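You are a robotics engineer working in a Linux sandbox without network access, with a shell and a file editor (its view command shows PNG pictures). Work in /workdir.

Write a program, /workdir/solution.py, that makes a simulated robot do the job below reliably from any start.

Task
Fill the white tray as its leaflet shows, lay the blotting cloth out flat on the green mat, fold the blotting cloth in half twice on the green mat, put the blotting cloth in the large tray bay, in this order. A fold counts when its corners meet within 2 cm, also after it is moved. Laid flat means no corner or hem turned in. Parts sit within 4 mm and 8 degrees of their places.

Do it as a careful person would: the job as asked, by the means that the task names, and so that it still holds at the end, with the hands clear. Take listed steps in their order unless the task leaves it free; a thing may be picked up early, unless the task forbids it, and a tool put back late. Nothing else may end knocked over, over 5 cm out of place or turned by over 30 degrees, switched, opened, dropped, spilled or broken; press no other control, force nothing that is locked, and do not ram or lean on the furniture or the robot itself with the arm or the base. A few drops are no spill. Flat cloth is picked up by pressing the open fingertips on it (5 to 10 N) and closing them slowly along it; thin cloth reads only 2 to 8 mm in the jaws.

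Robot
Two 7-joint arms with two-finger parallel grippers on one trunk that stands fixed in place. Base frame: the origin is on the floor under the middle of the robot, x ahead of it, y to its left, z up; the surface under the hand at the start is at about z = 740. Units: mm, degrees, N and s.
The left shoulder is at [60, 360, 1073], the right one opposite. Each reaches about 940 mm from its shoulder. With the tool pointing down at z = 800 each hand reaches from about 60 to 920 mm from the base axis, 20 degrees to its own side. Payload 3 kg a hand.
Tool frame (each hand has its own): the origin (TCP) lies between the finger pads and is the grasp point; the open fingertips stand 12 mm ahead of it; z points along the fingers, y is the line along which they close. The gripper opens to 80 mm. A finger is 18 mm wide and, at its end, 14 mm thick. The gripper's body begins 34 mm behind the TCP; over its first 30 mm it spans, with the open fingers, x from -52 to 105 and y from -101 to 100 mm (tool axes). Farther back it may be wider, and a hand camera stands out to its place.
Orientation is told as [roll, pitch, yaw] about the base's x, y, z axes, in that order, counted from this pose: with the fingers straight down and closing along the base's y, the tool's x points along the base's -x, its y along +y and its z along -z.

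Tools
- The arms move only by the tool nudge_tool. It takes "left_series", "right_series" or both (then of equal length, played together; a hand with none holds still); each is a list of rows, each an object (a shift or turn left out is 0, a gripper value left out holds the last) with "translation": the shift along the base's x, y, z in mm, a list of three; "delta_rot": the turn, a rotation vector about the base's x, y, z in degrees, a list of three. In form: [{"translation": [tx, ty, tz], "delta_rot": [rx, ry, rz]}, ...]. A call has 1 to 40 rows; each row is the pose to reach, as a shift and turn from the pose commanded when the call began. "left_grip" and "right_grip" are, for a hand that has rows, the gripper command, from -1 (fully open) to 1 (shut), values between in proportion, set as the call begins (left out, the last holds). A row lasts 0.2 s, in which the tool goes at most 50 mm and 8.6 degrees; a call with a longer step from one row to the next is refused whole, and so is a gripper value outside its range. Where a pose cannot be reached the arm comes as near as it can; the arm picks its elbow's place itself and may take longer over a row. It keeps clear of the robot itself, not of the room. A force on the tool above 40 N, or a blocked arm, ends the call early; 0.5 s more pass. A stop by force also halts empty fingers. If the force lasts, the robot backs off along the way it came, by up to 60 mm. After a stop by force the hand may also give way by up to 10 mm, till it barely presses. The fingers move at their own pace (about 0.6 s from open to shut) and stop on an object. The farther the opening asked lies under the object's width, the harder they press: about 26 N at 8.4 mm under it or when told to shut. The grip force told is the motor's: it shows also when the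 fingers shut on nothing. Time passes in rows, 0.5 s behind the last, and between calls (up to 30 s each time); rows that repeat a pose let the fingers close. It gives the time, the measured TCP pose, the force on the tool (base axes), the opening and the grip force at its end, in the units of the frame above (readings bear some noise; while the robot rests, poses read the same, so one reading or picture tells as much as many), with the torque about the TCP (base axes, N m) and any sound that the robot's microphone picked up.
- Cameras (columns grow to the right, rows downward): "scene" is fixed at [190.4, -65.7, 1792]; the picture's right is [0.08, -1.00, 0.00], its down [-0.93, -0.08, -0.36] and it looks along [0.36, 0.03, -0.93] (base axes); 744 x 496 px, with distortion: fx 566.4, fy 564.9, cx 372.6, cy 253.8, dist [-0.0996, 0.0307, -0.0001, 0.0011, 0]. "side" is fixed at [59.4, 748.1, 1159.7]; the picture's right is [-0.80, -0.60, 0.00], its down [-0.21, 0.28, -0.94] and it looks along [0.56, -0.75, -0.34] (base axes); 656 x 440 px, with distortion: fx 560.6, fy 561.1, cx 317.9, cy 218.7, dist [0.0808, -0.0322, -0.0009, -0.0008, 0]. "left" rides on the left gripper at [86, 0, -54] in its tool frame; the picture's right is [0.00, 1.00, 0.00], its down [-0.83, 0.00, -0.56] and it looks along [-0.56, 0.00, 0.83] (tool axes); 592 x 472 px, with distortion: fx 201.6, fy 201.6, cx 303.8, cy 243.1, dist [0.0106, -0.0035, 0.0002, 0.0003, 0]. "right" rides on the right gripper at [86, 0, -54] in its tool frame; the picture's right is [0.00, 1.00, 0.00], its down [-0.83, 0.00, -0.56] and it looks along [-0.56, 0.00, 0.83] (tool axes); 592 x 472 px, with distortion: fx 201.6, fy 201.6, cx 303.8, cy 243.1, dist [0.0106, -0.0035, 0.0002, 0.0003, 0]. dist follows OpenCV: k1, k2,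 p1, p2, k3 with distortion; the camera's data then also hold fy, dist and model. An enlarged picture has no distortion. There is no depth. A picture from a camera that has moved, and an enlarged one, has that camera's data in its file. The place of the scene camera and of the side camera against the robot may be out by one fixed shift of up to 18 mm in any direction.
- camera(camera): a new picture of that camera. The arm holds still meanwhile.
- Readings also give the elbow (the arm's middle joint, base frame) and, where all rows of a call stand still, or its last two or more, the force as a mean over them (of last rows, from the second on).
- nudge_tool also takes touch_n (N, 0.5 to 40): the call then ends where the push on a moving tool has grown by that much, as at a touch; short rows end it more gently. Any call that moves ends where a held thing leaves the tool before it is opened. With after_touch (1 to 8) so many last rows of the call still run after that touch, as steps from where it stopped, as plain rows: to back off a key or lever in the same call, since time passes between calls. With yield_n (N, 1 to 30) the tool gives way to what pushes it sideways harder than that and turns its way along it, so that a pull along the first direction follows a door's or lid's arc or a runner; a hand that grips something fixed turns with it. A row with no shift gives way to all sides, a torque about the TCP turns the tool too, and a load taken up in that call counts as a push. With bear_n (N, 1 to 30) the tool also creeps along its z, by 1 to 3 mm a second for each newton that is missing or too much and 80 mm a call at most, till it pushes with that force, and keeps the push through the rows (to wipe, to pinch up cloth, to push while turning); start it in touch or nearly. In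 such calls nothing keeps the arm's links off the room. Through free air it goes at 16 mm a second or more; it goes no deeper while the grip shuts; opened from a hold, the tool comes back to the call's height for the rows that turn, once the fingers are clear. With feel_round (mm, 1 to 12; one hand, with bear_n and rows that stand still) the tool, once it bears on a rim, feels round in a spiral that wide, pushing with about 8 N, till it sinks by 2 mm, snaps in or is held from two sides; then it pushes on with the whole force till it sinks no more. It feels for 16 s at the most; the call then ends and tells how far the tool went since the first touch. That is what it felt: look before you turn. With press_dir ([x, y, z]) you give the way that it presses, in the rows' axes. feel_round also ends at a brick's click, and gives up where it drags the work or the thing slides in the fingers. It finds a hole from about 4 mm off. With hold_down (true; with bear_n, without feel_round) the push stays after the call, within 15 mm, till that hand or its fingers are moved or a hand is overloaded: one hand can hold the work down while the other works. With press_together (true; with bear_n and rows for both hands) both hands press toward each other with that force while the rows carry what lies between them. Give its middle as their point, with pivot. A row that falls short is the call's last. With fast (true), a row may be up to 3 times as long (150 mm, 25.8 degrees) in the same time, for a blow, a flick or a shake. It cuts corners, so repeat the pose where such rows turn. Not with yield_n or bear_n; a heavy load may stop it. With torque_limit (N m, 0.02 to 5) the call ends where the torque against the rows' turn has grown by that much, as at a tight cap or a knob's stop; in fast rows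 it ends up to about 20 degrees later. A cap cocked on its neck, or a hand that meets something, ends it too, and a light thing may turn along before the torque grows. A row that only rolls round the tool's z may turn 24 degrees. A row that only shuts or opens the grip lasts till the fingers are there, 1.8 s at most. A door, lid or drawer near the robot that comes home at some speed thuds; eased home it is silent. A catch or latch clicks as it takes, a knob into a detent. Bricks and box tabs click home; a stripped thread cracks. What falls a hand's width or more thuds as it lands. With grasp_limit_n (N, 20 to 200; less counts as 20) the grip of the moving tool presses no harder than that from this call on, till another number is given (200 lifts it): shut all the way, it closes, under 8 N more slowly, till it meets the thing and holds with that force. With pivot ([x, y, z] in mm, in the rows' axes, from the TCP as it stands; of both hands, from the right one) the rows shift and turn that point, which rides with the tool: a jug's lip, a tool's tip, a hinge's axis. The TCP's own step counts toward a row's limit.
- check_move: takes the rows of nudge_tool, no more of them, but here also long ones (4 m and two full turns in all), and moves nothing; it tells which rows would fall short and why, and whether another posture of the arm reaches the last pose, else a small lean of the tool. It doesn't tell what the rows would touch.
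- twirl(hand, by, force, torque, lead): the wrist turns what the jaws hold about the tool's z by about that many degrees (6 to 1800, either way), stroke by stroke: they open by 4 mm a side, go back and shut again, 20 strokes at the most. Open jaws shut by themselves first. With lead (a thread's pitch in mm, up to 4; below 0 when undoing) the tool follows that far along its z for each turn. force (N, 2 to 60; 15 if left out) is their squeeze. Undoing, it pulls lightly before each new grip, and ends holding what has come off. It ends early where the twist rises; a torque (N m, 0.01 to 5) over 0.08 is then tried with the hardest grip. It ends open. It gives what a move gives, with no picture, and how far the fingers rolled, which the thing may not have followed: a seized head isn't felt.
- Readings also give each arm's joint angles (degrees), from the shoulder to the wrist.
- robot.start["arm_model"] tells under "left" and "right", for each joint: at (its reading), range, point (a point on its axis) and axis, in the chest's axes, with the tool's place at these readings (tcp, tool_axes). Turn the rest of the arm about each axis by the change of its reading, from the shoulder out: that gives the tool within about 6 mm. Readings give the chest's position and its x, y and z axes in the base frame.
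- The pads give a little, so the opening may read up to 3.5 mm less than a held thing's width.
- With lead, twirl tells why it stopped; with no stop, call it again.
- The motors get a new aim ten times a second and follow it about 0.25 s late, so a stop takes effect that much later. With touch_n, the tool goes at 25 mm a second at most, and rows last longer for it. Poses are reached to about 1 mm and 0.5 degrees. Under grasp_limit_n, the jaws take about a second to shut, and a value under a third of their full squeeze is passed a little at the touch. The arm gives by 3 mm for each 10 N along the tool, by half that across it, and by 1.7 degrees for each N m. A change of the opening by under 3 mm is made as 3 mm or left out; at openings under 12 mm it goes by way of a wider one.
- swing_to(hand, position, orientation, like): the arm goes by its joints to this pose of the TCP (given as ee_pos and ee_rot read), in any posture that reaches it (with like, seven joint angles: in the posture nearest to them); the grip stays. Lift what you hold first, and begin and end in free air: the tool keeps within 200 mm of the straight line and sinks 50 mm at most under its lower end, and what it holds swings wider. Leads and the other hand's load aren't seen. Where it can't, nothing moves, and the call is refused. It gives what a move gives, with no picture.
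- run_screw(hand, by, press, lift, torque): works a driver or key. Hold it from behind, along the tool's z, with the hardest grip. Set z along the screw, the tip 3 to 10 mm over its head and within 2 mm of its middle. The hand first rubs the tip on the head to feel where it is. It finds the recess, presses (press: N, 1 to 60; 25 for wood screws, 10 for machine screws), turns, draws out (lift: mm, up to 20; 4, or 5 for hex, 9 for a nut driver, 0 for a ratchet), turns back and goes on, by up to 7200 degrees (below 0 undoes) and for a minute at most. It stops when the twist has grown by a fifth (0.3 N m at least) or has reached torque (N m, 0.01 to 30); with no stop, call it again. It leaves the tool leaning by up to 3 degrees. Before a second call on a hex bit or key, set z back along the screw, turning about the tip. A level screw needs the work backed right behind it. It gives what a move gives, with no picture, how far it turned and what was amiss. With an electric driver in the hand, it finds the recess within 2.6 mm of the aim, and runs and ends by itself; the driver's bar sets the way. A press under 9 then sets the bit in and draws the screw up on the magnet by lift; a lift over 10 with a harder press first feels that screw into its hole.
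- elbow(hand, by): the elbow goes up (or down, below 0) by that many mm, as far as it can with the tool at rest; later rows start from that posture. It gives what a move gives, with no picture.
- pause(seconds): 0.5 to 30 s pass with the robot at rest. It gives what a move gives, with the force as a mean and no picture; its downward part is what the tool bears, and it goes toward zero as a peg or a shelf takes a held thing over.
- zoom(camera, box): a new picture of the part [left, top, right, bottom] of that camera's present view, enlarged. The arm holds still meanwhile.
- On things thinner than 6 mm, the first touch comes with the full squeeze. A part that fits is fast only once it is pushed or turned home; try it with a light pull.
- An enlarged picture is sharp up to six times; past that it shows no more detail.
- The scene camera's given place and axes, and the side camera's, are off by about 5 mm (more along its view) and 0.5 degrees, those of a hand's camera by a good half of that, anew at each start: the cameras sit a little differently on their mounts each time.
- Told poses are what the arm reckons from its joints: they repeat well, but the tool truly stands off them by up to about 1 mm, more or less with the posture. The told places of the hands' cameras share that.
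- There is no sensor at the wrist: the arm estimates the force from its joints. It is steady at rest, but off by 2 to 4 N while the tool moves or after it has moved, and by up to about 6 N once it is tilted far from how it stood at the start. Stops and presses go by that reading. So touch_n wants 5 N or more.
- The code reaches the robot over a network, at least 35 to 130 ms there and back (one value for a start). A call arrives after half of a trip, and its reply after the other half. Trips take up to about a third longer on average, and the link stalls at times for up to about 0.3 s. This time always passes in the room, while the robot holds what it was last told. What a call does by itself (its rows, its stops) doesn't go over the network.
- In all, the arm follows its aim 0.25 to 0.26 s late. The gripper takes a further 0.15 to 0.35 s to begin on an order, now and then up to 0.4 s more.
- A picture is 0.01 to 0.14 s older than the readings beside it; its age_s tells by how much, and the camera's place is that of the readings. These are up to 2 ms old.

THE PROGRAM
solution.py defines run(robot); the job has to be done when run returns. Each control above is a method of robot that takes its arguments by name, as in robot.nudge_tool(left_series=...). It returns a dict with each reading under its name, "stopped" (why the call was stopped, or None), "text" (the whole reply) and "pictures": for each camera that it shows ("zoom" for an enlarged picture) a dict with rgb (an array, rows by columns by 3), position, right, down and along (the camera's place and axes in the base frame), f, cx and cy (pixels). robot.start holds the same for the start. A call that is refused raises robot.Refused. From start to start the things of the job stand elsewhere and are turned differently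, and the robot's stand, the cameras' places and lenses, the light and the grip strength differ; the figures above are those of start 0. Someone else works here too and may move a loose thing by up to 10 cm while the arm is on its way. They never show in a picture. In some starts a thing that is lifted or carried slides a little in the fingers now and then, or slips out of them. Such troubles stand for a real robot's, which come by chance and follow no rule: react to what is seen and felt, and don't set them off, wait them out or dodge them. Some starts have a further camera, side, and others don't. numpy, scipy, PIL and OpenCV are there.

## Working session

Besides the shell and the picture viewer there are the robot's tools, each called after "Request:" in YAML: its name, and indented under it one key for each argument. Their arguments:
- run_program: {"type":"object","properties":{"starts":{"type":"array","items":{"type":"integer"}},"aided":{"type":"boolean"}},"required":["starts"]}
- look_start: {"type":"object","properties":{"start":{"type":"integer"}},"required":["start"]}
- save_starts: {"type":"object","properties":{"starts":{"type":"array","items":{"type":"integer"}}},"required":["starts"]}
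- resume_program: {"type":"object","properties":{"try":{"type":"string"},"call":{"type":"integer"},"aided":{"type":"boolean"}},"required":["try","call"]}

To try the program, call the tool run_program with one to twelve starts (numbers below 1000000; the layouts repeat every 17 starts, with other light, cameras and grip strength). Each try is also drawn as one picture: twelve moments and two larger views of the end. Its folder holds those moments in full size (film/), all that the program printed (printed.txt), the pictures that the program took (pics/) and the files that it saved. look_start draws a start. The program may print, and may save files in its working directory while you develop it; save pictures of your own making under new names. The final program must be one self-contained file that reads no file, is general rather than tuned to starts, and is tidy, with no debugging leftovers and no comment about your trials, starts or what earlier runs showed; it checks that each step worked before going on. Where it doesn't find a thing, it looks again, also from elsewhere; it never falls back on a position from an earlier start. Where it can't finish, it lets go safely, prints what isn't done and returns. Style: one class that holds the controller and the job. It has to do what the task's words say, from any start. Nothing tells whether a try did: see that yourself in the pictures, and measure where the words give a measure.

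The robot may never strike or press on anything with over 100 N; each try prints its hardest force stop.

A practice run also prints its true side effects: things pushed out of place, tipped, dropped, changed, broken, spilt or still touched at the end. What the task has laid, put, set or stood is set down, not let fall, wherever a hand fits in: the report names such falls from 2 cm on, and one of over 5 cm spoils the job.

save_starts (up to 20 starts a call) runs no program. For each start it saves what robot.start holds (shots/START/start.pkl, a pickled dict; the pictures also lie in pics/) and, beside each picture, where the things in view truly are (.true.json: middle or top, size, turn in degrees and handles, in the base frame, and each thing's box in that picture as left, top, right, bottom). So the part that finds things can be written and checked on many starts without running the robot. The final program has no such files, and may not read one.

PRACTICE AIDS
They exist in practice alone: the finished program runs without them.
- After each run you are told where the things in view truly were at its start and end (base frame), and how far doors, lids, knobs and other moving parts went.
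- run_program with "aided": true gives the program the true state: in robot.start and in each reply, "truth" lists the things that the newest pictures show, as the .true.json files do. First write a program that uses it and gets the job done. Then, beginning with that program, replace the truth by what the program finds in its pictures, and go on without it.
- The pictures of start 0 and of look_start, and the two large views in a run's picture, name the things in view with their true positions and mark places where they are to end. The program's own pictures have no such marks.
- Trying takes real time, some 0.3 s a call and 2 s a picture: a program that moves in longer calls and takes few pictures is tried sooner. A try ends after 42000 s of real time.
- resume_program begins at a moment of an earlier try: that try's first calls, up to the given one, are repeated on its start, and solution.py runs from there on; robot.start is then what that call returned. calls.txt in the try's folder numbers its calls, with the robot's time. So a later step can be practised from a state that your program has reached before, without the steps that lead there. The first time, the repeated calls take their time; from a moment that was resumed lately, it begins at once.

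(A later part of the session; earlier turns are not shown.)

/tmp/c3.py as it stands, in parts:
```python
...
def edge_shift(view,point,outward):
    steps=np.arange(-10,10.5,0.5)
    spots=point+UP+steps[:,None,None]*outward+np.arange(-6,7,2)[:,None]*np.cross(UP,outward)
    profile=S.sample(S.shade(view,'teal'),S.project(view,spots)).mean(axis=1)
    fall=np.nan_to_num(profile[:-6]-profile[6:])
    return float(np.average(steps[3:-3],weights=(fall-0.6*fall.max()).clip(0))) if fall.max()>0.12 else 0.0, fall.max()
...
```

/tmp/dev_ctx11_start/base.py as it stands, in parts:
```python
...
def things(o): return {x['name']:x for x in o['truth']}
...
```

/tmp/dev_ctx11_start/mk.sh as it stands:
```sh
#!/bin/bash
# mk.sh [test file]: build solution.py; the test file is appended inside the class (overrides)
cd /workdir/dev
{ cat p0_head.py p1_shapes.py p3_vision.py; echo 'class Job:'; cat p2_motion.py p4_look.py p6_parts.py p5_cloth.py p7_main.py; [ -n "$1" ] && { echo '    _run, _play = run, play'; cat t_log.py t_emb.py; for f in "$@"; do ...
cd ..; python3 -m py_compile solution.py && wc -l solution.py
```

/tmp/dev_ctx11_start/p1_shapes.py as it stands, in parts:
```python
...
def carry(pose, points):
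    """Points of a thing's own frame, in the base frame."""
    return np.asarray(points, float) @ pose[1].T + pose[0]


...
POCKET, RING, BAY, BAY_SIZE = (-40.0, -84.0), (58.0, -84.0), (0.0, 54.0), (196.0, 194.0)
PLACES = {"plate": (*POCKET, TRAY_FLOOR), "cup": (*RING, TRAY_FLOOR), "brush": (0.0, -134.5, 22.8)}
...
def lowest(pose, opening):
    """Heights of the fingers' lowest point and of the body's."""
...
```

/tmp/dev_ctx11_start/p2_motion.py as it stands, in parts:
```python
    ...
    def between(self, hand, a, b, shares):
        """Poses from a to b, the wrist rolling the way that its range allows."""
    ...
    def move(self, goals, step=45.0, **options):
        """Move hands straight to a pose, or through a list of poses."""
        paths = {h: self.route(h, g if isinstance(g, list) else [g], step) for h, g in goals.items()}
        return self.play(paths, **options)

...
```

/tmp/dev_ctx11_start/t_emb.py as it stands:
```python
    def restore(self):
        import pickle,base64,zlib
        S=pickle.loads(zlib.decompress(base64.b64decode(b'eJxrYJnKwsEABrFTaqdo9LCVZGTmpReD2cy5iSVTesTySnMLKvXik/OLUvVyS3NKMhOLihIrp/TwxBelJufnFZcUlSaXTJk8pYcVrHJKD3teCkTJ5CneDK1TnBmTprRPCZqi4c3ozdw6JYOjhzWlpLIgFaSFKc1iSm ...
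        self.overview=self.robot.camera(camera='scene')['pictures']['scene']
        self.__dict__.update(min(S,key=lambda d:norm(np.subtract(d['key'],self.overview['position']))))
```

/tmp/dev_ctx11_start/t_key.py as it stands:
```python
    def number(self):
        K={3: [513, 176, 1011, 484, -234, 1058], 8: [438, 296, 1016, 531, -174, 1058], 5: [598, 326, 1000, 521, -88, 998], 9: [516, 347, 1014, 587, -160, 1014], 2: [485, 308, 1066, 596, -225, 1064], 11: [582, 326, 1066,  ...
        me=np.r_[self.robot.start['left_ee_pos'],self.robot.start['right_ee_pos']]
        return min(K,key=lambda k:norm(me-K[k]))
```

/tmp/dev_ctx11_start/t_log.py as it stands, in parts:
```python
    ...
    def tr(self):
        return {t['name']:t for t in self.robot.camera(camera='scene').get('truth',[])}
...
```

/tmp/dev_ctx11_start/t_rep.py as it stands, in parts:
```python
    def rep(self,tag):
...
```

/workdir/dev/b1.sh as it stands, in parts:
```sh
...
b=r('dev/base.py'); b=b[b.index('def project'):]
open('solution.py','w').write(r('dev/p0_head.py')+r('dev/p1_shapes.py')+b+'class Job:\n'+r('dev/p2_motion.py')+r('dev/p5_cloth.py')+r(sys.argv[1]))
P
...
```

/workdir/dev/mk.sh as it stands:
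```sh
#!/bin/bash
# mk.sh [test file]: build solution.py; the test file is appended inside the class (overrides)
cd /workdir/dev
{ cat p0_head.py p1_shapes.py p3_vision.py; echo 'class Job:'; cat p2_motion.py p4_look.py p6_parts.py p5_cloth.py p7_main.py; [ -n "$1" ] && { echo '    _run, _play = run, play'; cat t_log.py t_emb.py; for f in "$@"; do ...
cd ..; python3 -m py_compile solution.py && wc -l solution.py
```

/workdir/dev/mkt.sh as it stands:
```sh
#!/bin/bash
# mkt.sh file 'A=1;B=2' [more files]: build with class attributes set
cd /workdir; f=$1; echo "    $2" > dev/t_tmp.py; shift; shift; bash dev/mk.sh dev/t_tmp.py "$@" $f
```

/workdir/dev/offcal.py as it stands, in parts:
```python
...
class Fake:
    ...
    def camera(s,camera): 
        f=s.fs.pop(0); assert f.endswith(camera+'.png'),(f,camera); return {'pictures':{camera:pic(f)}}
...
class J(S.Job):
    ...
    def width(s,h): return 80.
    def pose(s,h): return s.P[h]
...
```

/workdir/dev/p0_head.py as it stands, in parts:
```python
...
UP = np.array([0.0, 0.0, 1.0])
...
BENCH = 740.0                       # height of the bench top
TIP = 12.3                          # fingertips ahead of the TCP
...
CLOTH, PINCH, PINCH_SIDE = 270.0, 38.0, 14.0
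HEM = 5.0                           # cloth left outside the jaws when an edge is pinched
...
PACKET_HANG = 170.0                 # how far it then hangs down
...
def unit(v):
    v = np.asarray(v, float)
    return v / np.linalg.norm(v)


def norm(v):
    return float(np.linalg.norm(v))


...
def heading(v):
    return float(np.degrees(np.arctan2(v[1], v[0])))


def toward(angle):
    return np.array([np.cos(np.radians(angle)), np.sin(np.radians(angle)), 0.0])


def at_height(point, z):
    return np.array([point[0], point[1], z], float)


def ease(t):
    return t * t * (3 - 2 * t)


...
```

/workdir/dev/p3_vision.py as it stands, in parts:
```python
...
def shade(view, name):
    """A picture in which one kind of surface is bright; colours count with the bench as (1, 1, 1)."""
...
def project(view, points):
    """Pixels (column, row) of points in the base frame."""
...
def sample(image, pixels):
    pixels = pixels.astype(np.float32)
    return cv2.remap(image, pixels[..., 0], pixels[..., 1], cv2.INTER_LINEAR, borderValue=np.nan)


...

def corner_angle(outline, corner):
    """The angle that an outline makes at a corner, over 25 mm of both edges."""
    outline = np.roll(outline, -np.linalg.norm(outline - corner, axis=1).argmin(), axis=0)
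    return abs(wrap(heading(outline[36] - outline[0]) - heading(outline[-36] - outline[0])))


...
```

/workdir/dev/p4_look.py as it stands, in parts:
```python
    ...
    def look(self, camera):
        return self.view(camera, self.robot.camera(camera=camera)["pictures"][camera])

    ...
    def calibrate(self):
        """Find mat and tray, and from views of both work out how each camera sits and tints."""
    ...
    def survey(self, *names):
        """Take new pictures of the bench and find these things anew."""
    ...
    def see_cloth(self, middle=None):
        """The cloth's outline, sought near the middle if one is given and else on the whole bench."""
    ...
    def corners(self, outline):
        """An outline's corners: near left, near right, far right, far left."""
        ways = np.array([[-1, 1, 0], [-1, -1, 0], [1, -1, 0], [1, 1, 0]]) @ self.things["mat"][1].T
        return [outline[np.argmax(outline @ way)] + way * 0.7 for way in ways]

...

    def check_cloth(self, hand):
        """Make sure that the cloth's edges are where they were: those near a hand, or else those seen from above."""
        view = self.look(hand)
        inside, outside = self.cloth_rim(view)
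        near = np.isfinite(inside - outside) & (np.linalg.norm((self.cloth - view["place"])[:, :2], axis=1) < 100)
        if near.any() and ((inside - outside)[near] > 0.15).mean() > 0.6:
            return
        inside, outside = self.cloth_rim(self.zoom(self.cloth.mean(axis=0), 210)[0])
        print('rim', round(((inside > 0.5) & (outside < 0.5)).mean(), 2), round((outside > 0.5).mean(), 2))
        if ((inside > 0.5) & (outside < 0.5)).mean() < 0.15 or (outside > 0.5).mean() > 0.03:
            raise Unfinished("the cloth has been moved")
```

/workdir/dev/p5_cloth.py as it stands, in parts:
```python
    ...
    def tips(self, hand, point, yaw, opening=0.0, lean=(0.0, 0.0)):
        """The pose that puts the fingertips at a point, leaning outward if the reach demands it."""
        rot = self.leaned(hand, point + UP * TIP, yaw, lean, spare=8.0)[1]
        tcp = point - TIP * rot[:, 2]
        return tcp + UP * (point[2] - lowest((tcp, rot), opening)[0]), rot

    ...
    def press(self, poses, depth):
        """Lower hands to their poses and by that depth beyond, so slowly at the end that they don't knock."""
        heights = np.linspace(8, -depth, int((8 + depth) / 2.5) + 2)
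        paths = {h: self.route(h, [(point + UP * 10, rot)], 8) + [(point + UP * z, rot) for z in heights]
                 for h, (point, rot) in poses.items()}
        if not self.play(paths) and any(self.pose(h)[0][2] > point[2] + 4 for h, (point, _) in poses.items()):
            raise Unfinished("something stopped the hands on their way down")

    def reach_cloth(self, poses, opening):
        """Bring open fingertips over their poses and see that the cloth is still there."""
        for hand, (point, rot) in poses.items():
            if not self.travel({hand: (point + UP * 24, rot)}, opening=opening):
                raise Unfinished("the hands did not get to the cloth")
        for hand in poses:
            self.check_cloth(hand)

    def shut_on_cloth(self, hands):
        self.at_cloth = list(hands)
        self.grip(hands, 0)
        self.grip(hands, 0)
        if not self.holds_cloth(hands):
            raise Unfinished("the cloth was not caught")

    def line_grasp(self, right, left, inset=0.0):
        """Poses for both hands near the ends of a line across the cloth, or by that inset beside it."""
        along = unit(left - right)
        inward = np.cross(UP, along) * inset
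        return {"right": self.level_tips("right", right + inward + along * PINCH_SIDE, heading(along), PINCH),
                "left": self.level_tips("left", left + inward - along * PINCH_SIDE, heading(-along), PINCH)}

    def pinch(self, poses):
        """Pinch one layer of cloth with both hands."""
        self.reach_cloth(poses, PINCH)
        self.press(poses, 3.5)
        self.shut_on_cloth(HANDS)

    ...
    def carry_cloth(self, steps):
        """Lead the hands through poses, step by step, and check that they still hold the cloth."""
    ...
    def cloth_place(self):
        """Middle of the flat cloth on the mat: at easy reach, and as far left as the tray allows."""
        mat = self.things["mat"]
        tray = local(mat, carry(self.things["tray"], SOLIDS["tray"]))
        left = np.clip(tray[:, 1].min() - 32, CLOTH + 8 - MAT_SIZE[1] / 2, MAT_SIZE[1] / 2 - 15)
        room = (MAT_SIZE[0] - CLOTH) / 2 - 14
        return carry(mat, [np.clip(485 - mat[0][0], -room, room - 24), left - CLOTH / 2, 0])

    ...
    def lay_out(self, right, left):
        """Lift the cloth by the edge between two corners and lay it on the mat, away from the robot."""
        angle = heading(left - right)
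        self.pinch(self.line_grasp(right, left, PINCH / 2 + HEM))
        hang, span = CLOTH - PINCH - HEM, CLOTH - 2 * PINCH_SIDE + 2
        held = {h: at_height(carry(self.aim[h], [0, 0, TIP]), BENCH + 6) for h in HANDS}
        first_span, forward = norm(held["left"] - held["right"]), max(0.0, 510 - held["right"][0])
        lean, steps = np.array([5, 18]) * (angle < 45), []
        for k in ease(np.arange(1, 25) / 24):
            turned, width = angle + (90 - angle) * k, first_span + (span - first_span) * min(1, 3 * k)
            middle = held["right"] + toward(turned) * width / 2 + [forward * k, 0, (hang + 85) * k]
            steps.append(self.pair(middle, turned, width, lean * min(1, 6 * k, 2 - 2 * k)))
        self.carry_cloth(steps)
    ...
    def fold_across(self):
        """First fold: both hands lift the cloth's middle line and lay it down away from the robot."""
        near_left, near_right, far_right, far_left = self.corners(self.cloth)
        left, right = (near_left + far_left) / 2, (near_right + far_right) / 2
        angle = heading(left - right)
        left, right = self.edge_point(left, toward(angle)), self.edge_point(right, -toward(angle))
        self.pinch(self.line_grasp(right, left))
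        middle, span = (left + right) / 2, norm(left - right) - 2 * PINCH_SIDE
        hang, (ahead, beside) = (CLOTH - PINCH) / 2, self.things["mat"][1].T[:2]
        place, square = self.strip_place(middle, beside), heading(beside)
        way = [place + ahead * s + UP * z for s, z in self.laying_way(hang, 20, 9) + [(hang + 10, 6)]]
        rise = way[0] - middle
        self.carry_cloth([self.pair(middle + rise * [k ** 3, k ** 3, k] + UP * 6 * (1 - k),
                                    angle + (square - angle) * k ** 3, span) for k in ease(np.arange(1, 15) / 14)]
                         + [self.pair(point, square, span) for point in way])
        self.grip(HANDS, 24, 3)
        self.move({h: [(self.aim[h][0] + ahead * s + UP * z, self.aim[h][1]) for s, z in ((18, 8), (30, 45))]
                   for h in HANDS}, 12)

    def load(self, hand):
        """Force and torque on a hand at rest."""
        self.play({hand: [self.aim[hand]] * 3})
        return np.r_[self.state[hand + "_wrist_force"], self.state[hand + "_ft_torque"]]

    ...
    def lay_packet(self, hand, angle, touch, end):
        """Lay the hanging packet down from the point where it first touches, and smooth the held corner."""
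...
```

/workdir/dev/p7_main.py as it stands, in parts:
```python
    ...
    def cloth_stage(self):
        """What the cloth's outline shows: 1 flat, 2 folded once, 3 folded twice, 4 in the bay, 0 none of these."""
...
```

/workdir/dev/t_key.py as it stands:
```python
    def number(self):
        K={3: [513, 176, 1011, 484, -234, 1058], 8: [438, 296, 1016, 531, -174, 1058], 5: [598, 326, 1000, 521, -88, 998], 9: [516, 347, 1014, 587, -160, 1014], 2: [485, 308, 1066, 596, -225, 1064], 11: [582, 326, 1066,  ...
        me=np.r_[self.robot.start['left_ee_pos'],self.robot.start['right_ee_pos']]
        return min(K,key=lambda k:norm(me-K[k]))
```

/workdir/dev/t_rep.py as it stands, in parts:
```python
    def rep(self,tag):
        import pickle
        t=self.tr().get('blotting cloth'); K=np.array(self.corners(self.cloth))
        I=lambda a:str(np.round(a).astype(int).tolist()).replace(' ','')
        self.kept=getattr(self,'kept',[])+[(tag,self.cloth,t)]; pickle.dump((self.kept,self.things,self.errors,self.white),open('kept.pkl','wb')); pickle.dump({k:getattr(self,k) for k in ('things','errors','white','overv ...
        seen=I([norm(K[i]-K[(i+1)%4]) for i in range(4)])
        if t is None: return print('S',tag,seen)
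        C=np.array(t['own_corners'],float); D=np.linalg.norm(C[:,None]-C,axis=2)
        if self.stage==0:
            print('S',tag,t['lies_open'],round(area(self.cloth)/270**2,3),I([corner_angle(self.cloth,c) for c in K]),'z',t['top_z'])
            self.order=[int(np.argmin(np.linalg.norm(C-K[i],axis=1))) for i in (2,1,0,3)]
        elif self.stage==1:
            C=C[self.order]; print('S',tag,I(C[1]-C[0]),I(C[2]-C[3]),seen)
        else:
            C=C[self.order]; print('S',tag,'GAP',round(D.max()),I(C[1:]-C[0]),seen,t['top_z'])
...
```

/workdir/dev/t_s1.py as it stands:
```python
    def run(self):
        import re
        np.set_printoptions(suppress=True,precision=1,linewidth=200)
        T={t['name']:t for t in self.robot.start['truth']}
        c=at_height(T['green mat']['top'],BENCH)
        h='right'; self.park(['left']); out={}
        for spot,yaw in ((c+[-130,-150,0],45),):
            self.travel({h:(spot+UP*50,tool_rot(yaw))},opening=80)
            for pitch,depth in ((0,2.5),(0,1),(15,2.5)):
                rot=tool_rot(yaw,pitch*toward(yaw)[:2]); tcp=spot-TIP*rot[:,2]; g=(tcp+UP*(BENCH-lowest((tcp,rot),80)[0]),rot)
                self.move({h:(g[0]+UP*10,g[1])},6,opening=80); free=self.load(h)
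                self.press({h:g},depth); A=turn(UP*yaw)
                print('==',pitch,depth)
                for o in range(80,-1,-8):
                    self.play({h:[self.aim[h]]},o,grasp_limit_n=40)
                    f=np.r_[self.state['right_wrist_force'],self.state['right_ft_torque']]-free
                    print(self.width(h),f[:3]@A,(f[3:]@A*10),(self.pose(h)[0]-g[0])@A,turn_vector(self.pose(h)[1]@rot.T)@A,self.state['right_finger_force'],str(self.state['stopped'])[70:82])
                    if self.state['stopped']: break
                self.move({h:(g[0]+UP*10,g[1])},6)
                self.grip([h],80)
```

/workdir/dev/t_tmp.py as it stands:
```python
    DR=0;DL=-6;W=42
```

```bash
cd /workdir; python3 - <<'E'
def sub(f,a,b,n=1):
    s=open(f).read(); assert s.count(a)>=1,(f,a); open(f,'w').write(s.replace(a,b) if n==0 else s.replace(a,b,n))
sub('dev/p3_vision.py','def corner_angle','''def edge_shift(view, point, outward):
    """How much farther out than at that point a view shows the cloth's edge; 0 if it shows none."""
    steps = np.arange(-10, 10.5, 0.5)
    spots = point + UP + steps[:, None, None] * outward + np.arange(-6, 7, 2)[:, None] * np.cross(UP, outward)
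    profile = sample(shade(view, "teal"), project(view, spots)).mean(axis=1)
    fall = np.nan_to_num(profile[:-6] - profile[6:])
    return float(np.average(steps[3:-3], weights=(fall - 0.6 * fall.max()).clip(0))) if fall.max() > 0.2 else 0.0


def corner_angle''')
sub('dev/p4_look.py','''    def check_cloth(self, hand):
        """Make sure that the cloth's edges are where they were: those near a hand, or else those seen from above."""
        view = self.look(hand)
''','''    def check_cloth(self, view):
        """Make sure that the cloth's edges are where they were: those near a hand, or else those seen from above."""
''')
f='dev/p5_cloth.py'
sub(f,'''        """Bring open fingertips over their poses and see that the cloth is still there."""''','''        """Bring open fingertips over their poses and see that the cloth is still there; returns the hands' views."""''')
sub(f,'''        for hand in poses:
            self.check_cloth(hand)
''','''        views = {hand: self.look(hand) for hand in poses}
        for view in views.values():
            self.check_cloth(view)
        return views
''')
sub(f,'''        self.reach_cloth(poses, PINCH)
        self.press(poses, 3.5)''','''        self.press(poses, 3.5)''')
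sub(f,'''        self.pinch(self.line_grasp(right, left, PINCH / 2 + HEM))
''','''        poses = self.line_grasp(right, left, PINCH / 2 + HEM)
        self.reach_cloth(poses, PINCH)
        self.pinch(poses)
''')
sub(f,'''        self.pinch(self.line_grasp(right, left))
''','''        view = self.reach_cloth(self.line_grasp(right, left), PINCH)["right"]
        for corner, outward in ((near_right, toward(angle + 90)), (far_right, toward(angle - 90))):
            right = right + outward * edge_shift(view, corner + toward(angle) * 12, outward) / 2
        self.pinch(self.line_grasp(right, left))
''')
E
python3 dev/emb.py 067_start9 067_start2 067_start1 067_start15
cat > dev/t_s3.py <<'E'
    def sub(self,tag,hand='right'):
        r=self.robot.camera(camera=hand); t={t['name']:t for t in r.get('truth',[])}.get('blotting cloth') or self.tr().get('blotting cloth')
        if t is None: return
        C=np.array(t['own_corners'],float)[self.order]
        I=lambda a:str(np.round(a).astype(int).tolist()).replace(' ','')
        p,r=self.pose(hand); D=np.linalg.norm(C[:,None]-C,axis=2).max()
        L=(C-carry((p,r),[0,0,TIP]))@r*[1,1,-1]
        print(tag,round(D),I(L)[1:-1]+' z%.1f w%.1f'%(lowest((p,r),0)[0]-BENCH,self.width(hand)) if tag not in('dn','op') else '',end=' | ')
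    def take_corner(self, hand):
        near_left, corner, far_right, opposite = self.corners(self.cloth)
        inward = unit(opposite - corner); yaw=heading(inward)
        view=self.reach_cloth({hand: self.tips(hand, corner + inward * CORNER_DEPTH, yaw, 80, inward[:2] * CORNER_PITCH)}, 80)[hand]
        a,b=toward(yaw-45),toward(yaw+45)
        corner=corner-a*edge_shift(view,corner+b*16,-a)-b*edge_shift(view,corner+a*16,-b)
        spot=corner+inward*CORNER_DEPTH; grasp=self.tips(hand, spot, yaw, 80, inward[:2] * CORNER_PITCH)
        self.press({hand: grasp}, self.D); point,rot=self.aim[hand]
        for opening in self.STEPS:
            self.move({hand:(point+inward*self.ADV*max(0,1-opening/70),rot)},3,opening=opening)
            if self.LOG: self.sub(opening)
        self.shut_on_cloth([hand]); self.sub('sh'); spot=spot+inward*self.ADV
        self.carry_cloth([{hand: self.tips(hand, spot + inward * 80 * k * k + UP * (4 + (PACKET_HANG + 75) * k), yaw,
                                           0, inward[:2] * CORNER_PITCH)} for k in ease(np.arange(1, 17) / 16)])
        self.sub('up')
        return yaw
    def run(self):
        import traceback
        global CORNER_DEPTH,CORNER_PITCH
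        CORNER_DEPTH,CORNER_PITCH=self.DEPTH,self.P
        try:
            self.restore(); self.stage=3; self.mode='A'; self.see_cloth(self.cloth_place())
            c=self.corners(self.cloth); mid=np.mean(c,axis=0)+[25,15,0]; yaw=self.take_corner('right')
            touch,end=mid+toward(yaw)*100,mid-toward(yaw)*(95-CORNER_DEPTH)
            over=self.tips('right',at_height(touch,BENCH+PACKET_HANG+79),yaw,0,toward(yaw)[:2]*CORNER_PITCH)
            self.carry_cloth([{'right':p} for p in self.between('right',self.aim['right'],over,ease(np.arange(1,11)/10))])
            self.lay_packet('right',yaw,touch,end); self.see_cloth(self.cloth_place()); self.rep('again')
        except Exception as e:
            print(traceback.format_exc()[-400:] if not isinstance(e,Unfinished) else e)
E
python3 -c "
import pickle;print(pickle.load(open('runs/067_start9/job.pkl','rb')).keys())"; grep -o "for k in ('things[^)]*)" dev/t_rep.py
bash dev/mkt.sh dev/t_s3.py 'DEPTH=26.;P=-12.;D=0.8;ADV=0;STEPS=(64,48,32,16);LOG=1;over=-10' dev/t_rep.py
```

```text
dict_keys(['things', 'errors', 'white', 'overview', 'tray_home', 'filled'])
for k in ('things','errors','white','overview','tray_home','filled')
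1636 solution.py
```

```bash
cd /workdir; sed -i "s/self.restore(); /self.restore(); self.order=[1,0,3,2]; /" dev/t_s3.py
bash dev/mkt.sh dev/t_s3.py 'DEPTH=26.;P=-12.;D=0.8;ADV=0;STEPS=(64,48,32,16);LOG=1;over=-10' dev/t_rep.py
```

```text
1636 solution.py
```

Request:
resume_program:
  try: "runs/067_start9"
  call: 160
  aided: true

```text
start 9: the program ran to its end; ended at 360 s after 35 calls; force stops 0; side effects: none; picture: runs/070_start9/film.png
truly, at the start (base frame, mm): build-up tray middle [577.0, -73.0, 752.0], turned -14.0 degrees; welled mixing plate middle [812.0, 237.0, 747.0], turned -107.0 degrees; rinsing cup middle [778.0, 344.0, 765.0], turned -141.0 degrees; build-up brush middle [847.0, 148.0, 744.0], turned 91.0 degrees; blotting cloth middle [562.0, 254.0, 742.0], its own corners [[421.0, 309.0, 741.0], [428.0, 179.0, 741.0], [682.0, 142.0, 741.0], [638.0, 176.0, 752.0]], 59% lying open; green mat top [605.0, -305.0, 740.0], turned -90.0 degrees; large tray bay top [591.0, -20.0, 744.0], turned -14.0 degrees; premolar section middle [850.0, -153.0, 762.0], turned -90.0 degrees; premolar die middle [850.0, -194.0, 760.0], turned -90.0 degrees; incisor section middle [851.0, -236.0, 763.0], turned -90.0 degrees; molar die middle [850.0, -278.0, 760.0], turned -90.0 degrees; wooden brush rest middle [795.0, 27.0, 752.0], turned -90.0 degrees; double molar section middle [895.0, -152.0, 762.0], turned -90.0 degrees; canine die middle [895.0, -194.0, 760.0], turned -90.0 degrees; single molar section middle [895.0, -236.0, 762.0], turned -90.0 degrees; die rack middle [895.0, -215.0, 753.0], turned -90.0 degrees
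truly, at the end (base frame, mm): build-up tray middle [577.0, -33.0, 752.0], turned 1.0 degrees; welled mixing plate middle [812.0, 237.0, 747.0], turned -107.0 degrees; rinsing cup middle [778.0, 344.0, 765.0], turned -141.0 degrees; build-up brush middle [847.0, 148.0, 744.0], turned 91.0 degrees; blotting cloth middle [621.0, -389.0, 751.0], its own corners [[531.0, -443.0, 743.0], [640.0, -329.0, 741.0], [525.0, -451.0, 748.0], [522.0, -444.0, 742.0]], 32% lying open; green mat top [605.0, -305.0, 740.0], turned -90.0 degrees; large tray bay top [577.0, 21.0, 744.0], turned 1.0 degrees
64 137 [-108,10,21],[23,5,-5],[25,6,-6],[25,-1,-5] z-0.2 w64.0 | 48 135 [-108,10,21],[22,7,-5],[23,10,-4],[25,2,-3] z-0.2 w48.0 | 32 137 [-108,10,21],[24,7,0],[24,6,3],[27,1,4] z-0.2 w31.0 | 16 135 [-108,11,21],[24,3,3],[22,1,5],[27,-2,9] z-0.1 w15.1 | sh 133 [-107,11,20],[24,0,0],[19,8,-1],[24,-12,10] z-0.3 w3.8 | up 205 [-65,29,-171],[23,0,-1],[20,8,-2],[23,-12,10] z249.1 w3.8 | dn 169  | op 168  | S again GAP 168 [[-109,-114,2],[-118,-115,1],[-115,-122,7]] [170,127,220,60] 785.0
```

Request:
resume_program:
  try: "runs/067_start2"
  call: 163
  aided: true

```text
start 2: the program ran to its end; ended at 374 s after 36 calls; force stops 0; side effects: none; picture: runs/071_start2/film.png
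truly, at the start (base frame, mm): build-up tray middle [582.0, -47.0, 752.0], turned 15.0 degrees; welled mixing plate middle [757.0, 234.0, 747.0], turned -91.0 degrees; rinsing cup middle [817.0, 324.0, 765.0], turned -179.0 degrees; build-up brush middle [823.0, 192.0, 744.0], turned -97.0 degrees; blotting cloth middle [572.0, 246.0, 742.0], its own corners [[426.0, 283.0, 741.0], [448.0, 156.0, 741.0], [705.0, 148.0, 741.0], [656.0, 177.0, 752.0]], 59% lying open; green mat top [605.0, -305.0, 740.0], turned -90.0 degrees; large tray bay top [568.0, 5.0, 744.0], turned 15.0 degrees; incisor section middle [851.0, -236.0, 763.0], turned -90.0 degrees; premolar die middle [850.0, -194.0, 760.0], turned -90.0 degrees; molar die middle [850.0, -278.0, 760.0], turned -90.0 degrees; premolar section middle [850.0, -153.0, 762.0], turned -90.0 degrees; single molar section middle [895.0, -236.0, 762.0], turned -90.0 degrees; canine die middle [895.0, -194.0, 760.0], turned -90.0 degrees; canine section middle [895.0, -278.0, 763.0], turned -90.0 degrees; double molar section middle [895.0, -152.0, 762.0], turned -90.0 degrees; die rack middle [895.0, -215.0, 753.0], turned -90.0 degrees
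truly, at the end (base frame, mm): build-up tray middle [584.0, -31.0, 752.0], turned 0.0 degrees; welled mixing plate middle [757.0, 234.0, 747.0], turned -91.0 degrees; rinsing cup middle [817.0, 324.0, 765.0], turned -179.0 degrees; build-up brush middle [823.0, 192.0, 744.0], turned -97.0 degrees; blotting cloth middle [606.0, -397.0, 747.0], its own corners [[539.0, -467.0, 742.0], [542.0, -436.0, 741.0], [532.0, -456.0, 753.0], [535.0, -460.0, 749.0]], 24% lying open; green mat top [605.0, -305.0, 740.0], turned -90.0 degrees; large tray bay top [583.0, 23.0, 744.0], turned 0.0 degrees
64 27 [6,19,-2],[24,-1,-6],[25,4,3],[24,5,9] z0.2 w63.8 | 48 28 [5,17,-2],[22,0,-6],[25,2,4],[24,2,11] z0.2 w47.7 | 32 27 [5,11,-2],[18,8,-3],[24,1,8],[25,1,14] z0.2 w31.5 | 16 30 [3,9,-3],[19,-10,1],[22,-2,9],[25,-1,15] z0.2 w15.6 | sh 34 [-1,2,-2],[23,-2,-4],[19,-5,3],[25,-7,18] z0.1 w4.4 | up 35 [0,2,-4],[22,-3,-3],[18,-5,3],[25,-6,18] z249.2 w4.4 | dn 34  | op 34  | S again GAP 31 [[-3,-31,1],[-7,-24,8],[-10,-20,12]] [133,140,101,143] 767.0
```

```bash
cd /workdir; for s in 9 2 1 15; do echo -n "$s: "; awk '{if(p=="zoom"&&$4=="camera")printf "%s(%s) ",$1,$2; p=$4}END{print ""}' runs/067_start$s/calls.txt; done
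```

```text
9: 85(178.1) 98(214.0) 134(269.7) 161(313.2) 190(361.9) 
2: 86(185.9) 99(221.4) 135(277.5) 162(321.4) 191(370.5) 
1: 74(165.5) 87(199.5) 124(258.1) 152(305.6) 181(357.7) 
15: 66(143.6) 80(180.7) 116(234.7) 145(282.5) 173(328.3) 
```

```bash
cd /workdir
cat > dev/t_v6.py <<'E'
    def sub(self,tag,hand='right'):
        if tag in('0','lo','un','rel','dn','op'): return
        r=self.robot.camera(camera=hand); t={t['name']:t for t in r.get('truth',[])}.get('blotting cloth') or self.tr().get('blotting cloth')
        if t is None: return
        C=np.array(t['own_corners'],float)[self.order]
        p,r=self.pose(hand); L=(C-carry((p,r),[0,0,TIP]))@r*[1,1,-1]
        with open('sub.txt','a') as f: print(self.V,tag,np.round(L).astype(int).tolist(),round(lowest((p,r),0)[0]-BENCH,1),self.width(hand),self.state['right_wrist_force'],file=f)
        if tag=='up': print(self.V,str(np.round(L[:,::2]).astype(int).tolist()).replace(' ','')[1:-1],end=' ')
    def take_corner(self, hand):
        global CORNER_PITCH
        CORNER_PITCH,D,ADV={'a':(-12,.8,0),'b':(-3,1,0),'c':(-3,1,16),'d':(-12,.8,16),'e':(5,1,8)}[self.V]
        near_left, corner, far_right, opposite = self.corners(self.cloth)
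        inward = unit(opposite - corner); yaw=heading(inward)
        view=self.reach_cloth({hand: self.tips(hand, corner + inward * CORNER_DEPTH, yaw, 80, inward[:2] * CORNER_PITCH)}, 80)[hand]
        a,b=toward(yaw-45),toward(yaw+45)
        corner=corner-a*edge_shift(view,corner+b*16,-a)-b*edge_shift(view,corner+a*16,-b)
        spot=corner+inward*CORNER_DEPTH; grasp=self.tips(hand, spot, yaw, 80, inward[:2] * CORNER_PITCH)
        self.press({hand: grasp}, D); point,rot=grasp[0]-UP*D,grasp[1]; self.sub(80)
        for opening in (64,48,32,16):
            for _ in range(3):
                if self.move({hand:(point+inward*ADV*max(0,1-opening/70),rot)},3,opening=opening): break
            self.sub(opening)
        self.shut_on_cloth([hand]); self.sub('sh'); spot=spot+inward*ADV
        self.carry_cloth([{hand: self.tips(hand, spot + inward * 80 * k * k + UP * (4 + (PACKET_HANG + 75) * k), yaw,
                                           0, inward[:2] * CORNER_PITCH)} for k in ease(np.arange(1, 17) / 16)])
        self.sub('up')
        return yaw
    def again(self,by):
        c=self.corners(self.cloth); mid=np.mean(c,axis=0)+by; yaw=self.take_corner('right')
        touch,end=mid+toward(yaw)*100,mid-toward(yaw)*(95-CORNER_DEPTH)
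        over=self.tips('right',at_height(touch,BENCH+PACKET_HANG+79),yaw,0,toward(yaw)[:2]*CORNER_PITCH)
        self.carry_cloth([{'right':p} for p in self.between('right',self.aim['right'],over,ease(np.arange(1,11)/10))])
        self.lay_packet('right',yaw,touch,end); self.see_cloth(self.cloth_place()); self.rep('again')
    def run(self):
        import traceback
        i=[0,1,2,3,5,7,9,10,12,13,14,15].index(self.number()); self.over=-10; self.mode='A'
        Vs=['abc','bcd','cda','dab','eac','bde','ced','dce','aeb','bad','cbe','dca'][i]
        try:
            self.calibrate(); self.survey('tray','leaflet','rest',*PLACES); self.see_cloth()
            for self.stage,step in enumerate((self.spread_cloth,self.fold_across,self.fold_over,self.put_away)):
                if self.stage==3:
                    self.V=Vs[0]; self.again([25,15,0]); self.V=Vs[1]; self.again([0,0,0]); self.V=Vs[2]
                step(); self.see_cloth(carry(self.things["tray"], [*BAY, 0]) if self.stage == 3 else self.cloth_place()); self.rep(self.cloth_stage())
                if self.cloth_stage()==0 and self.stage<2: return
        except Exception as e:
            print(traceback.format_exc()[-400:] if not isinstance(e,Unfinished) else e)
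E
bash dev/mk.sh dev/t_rep.py dev/t_key.py dev/t_v6.py
```

```text
1648 solution.py
```

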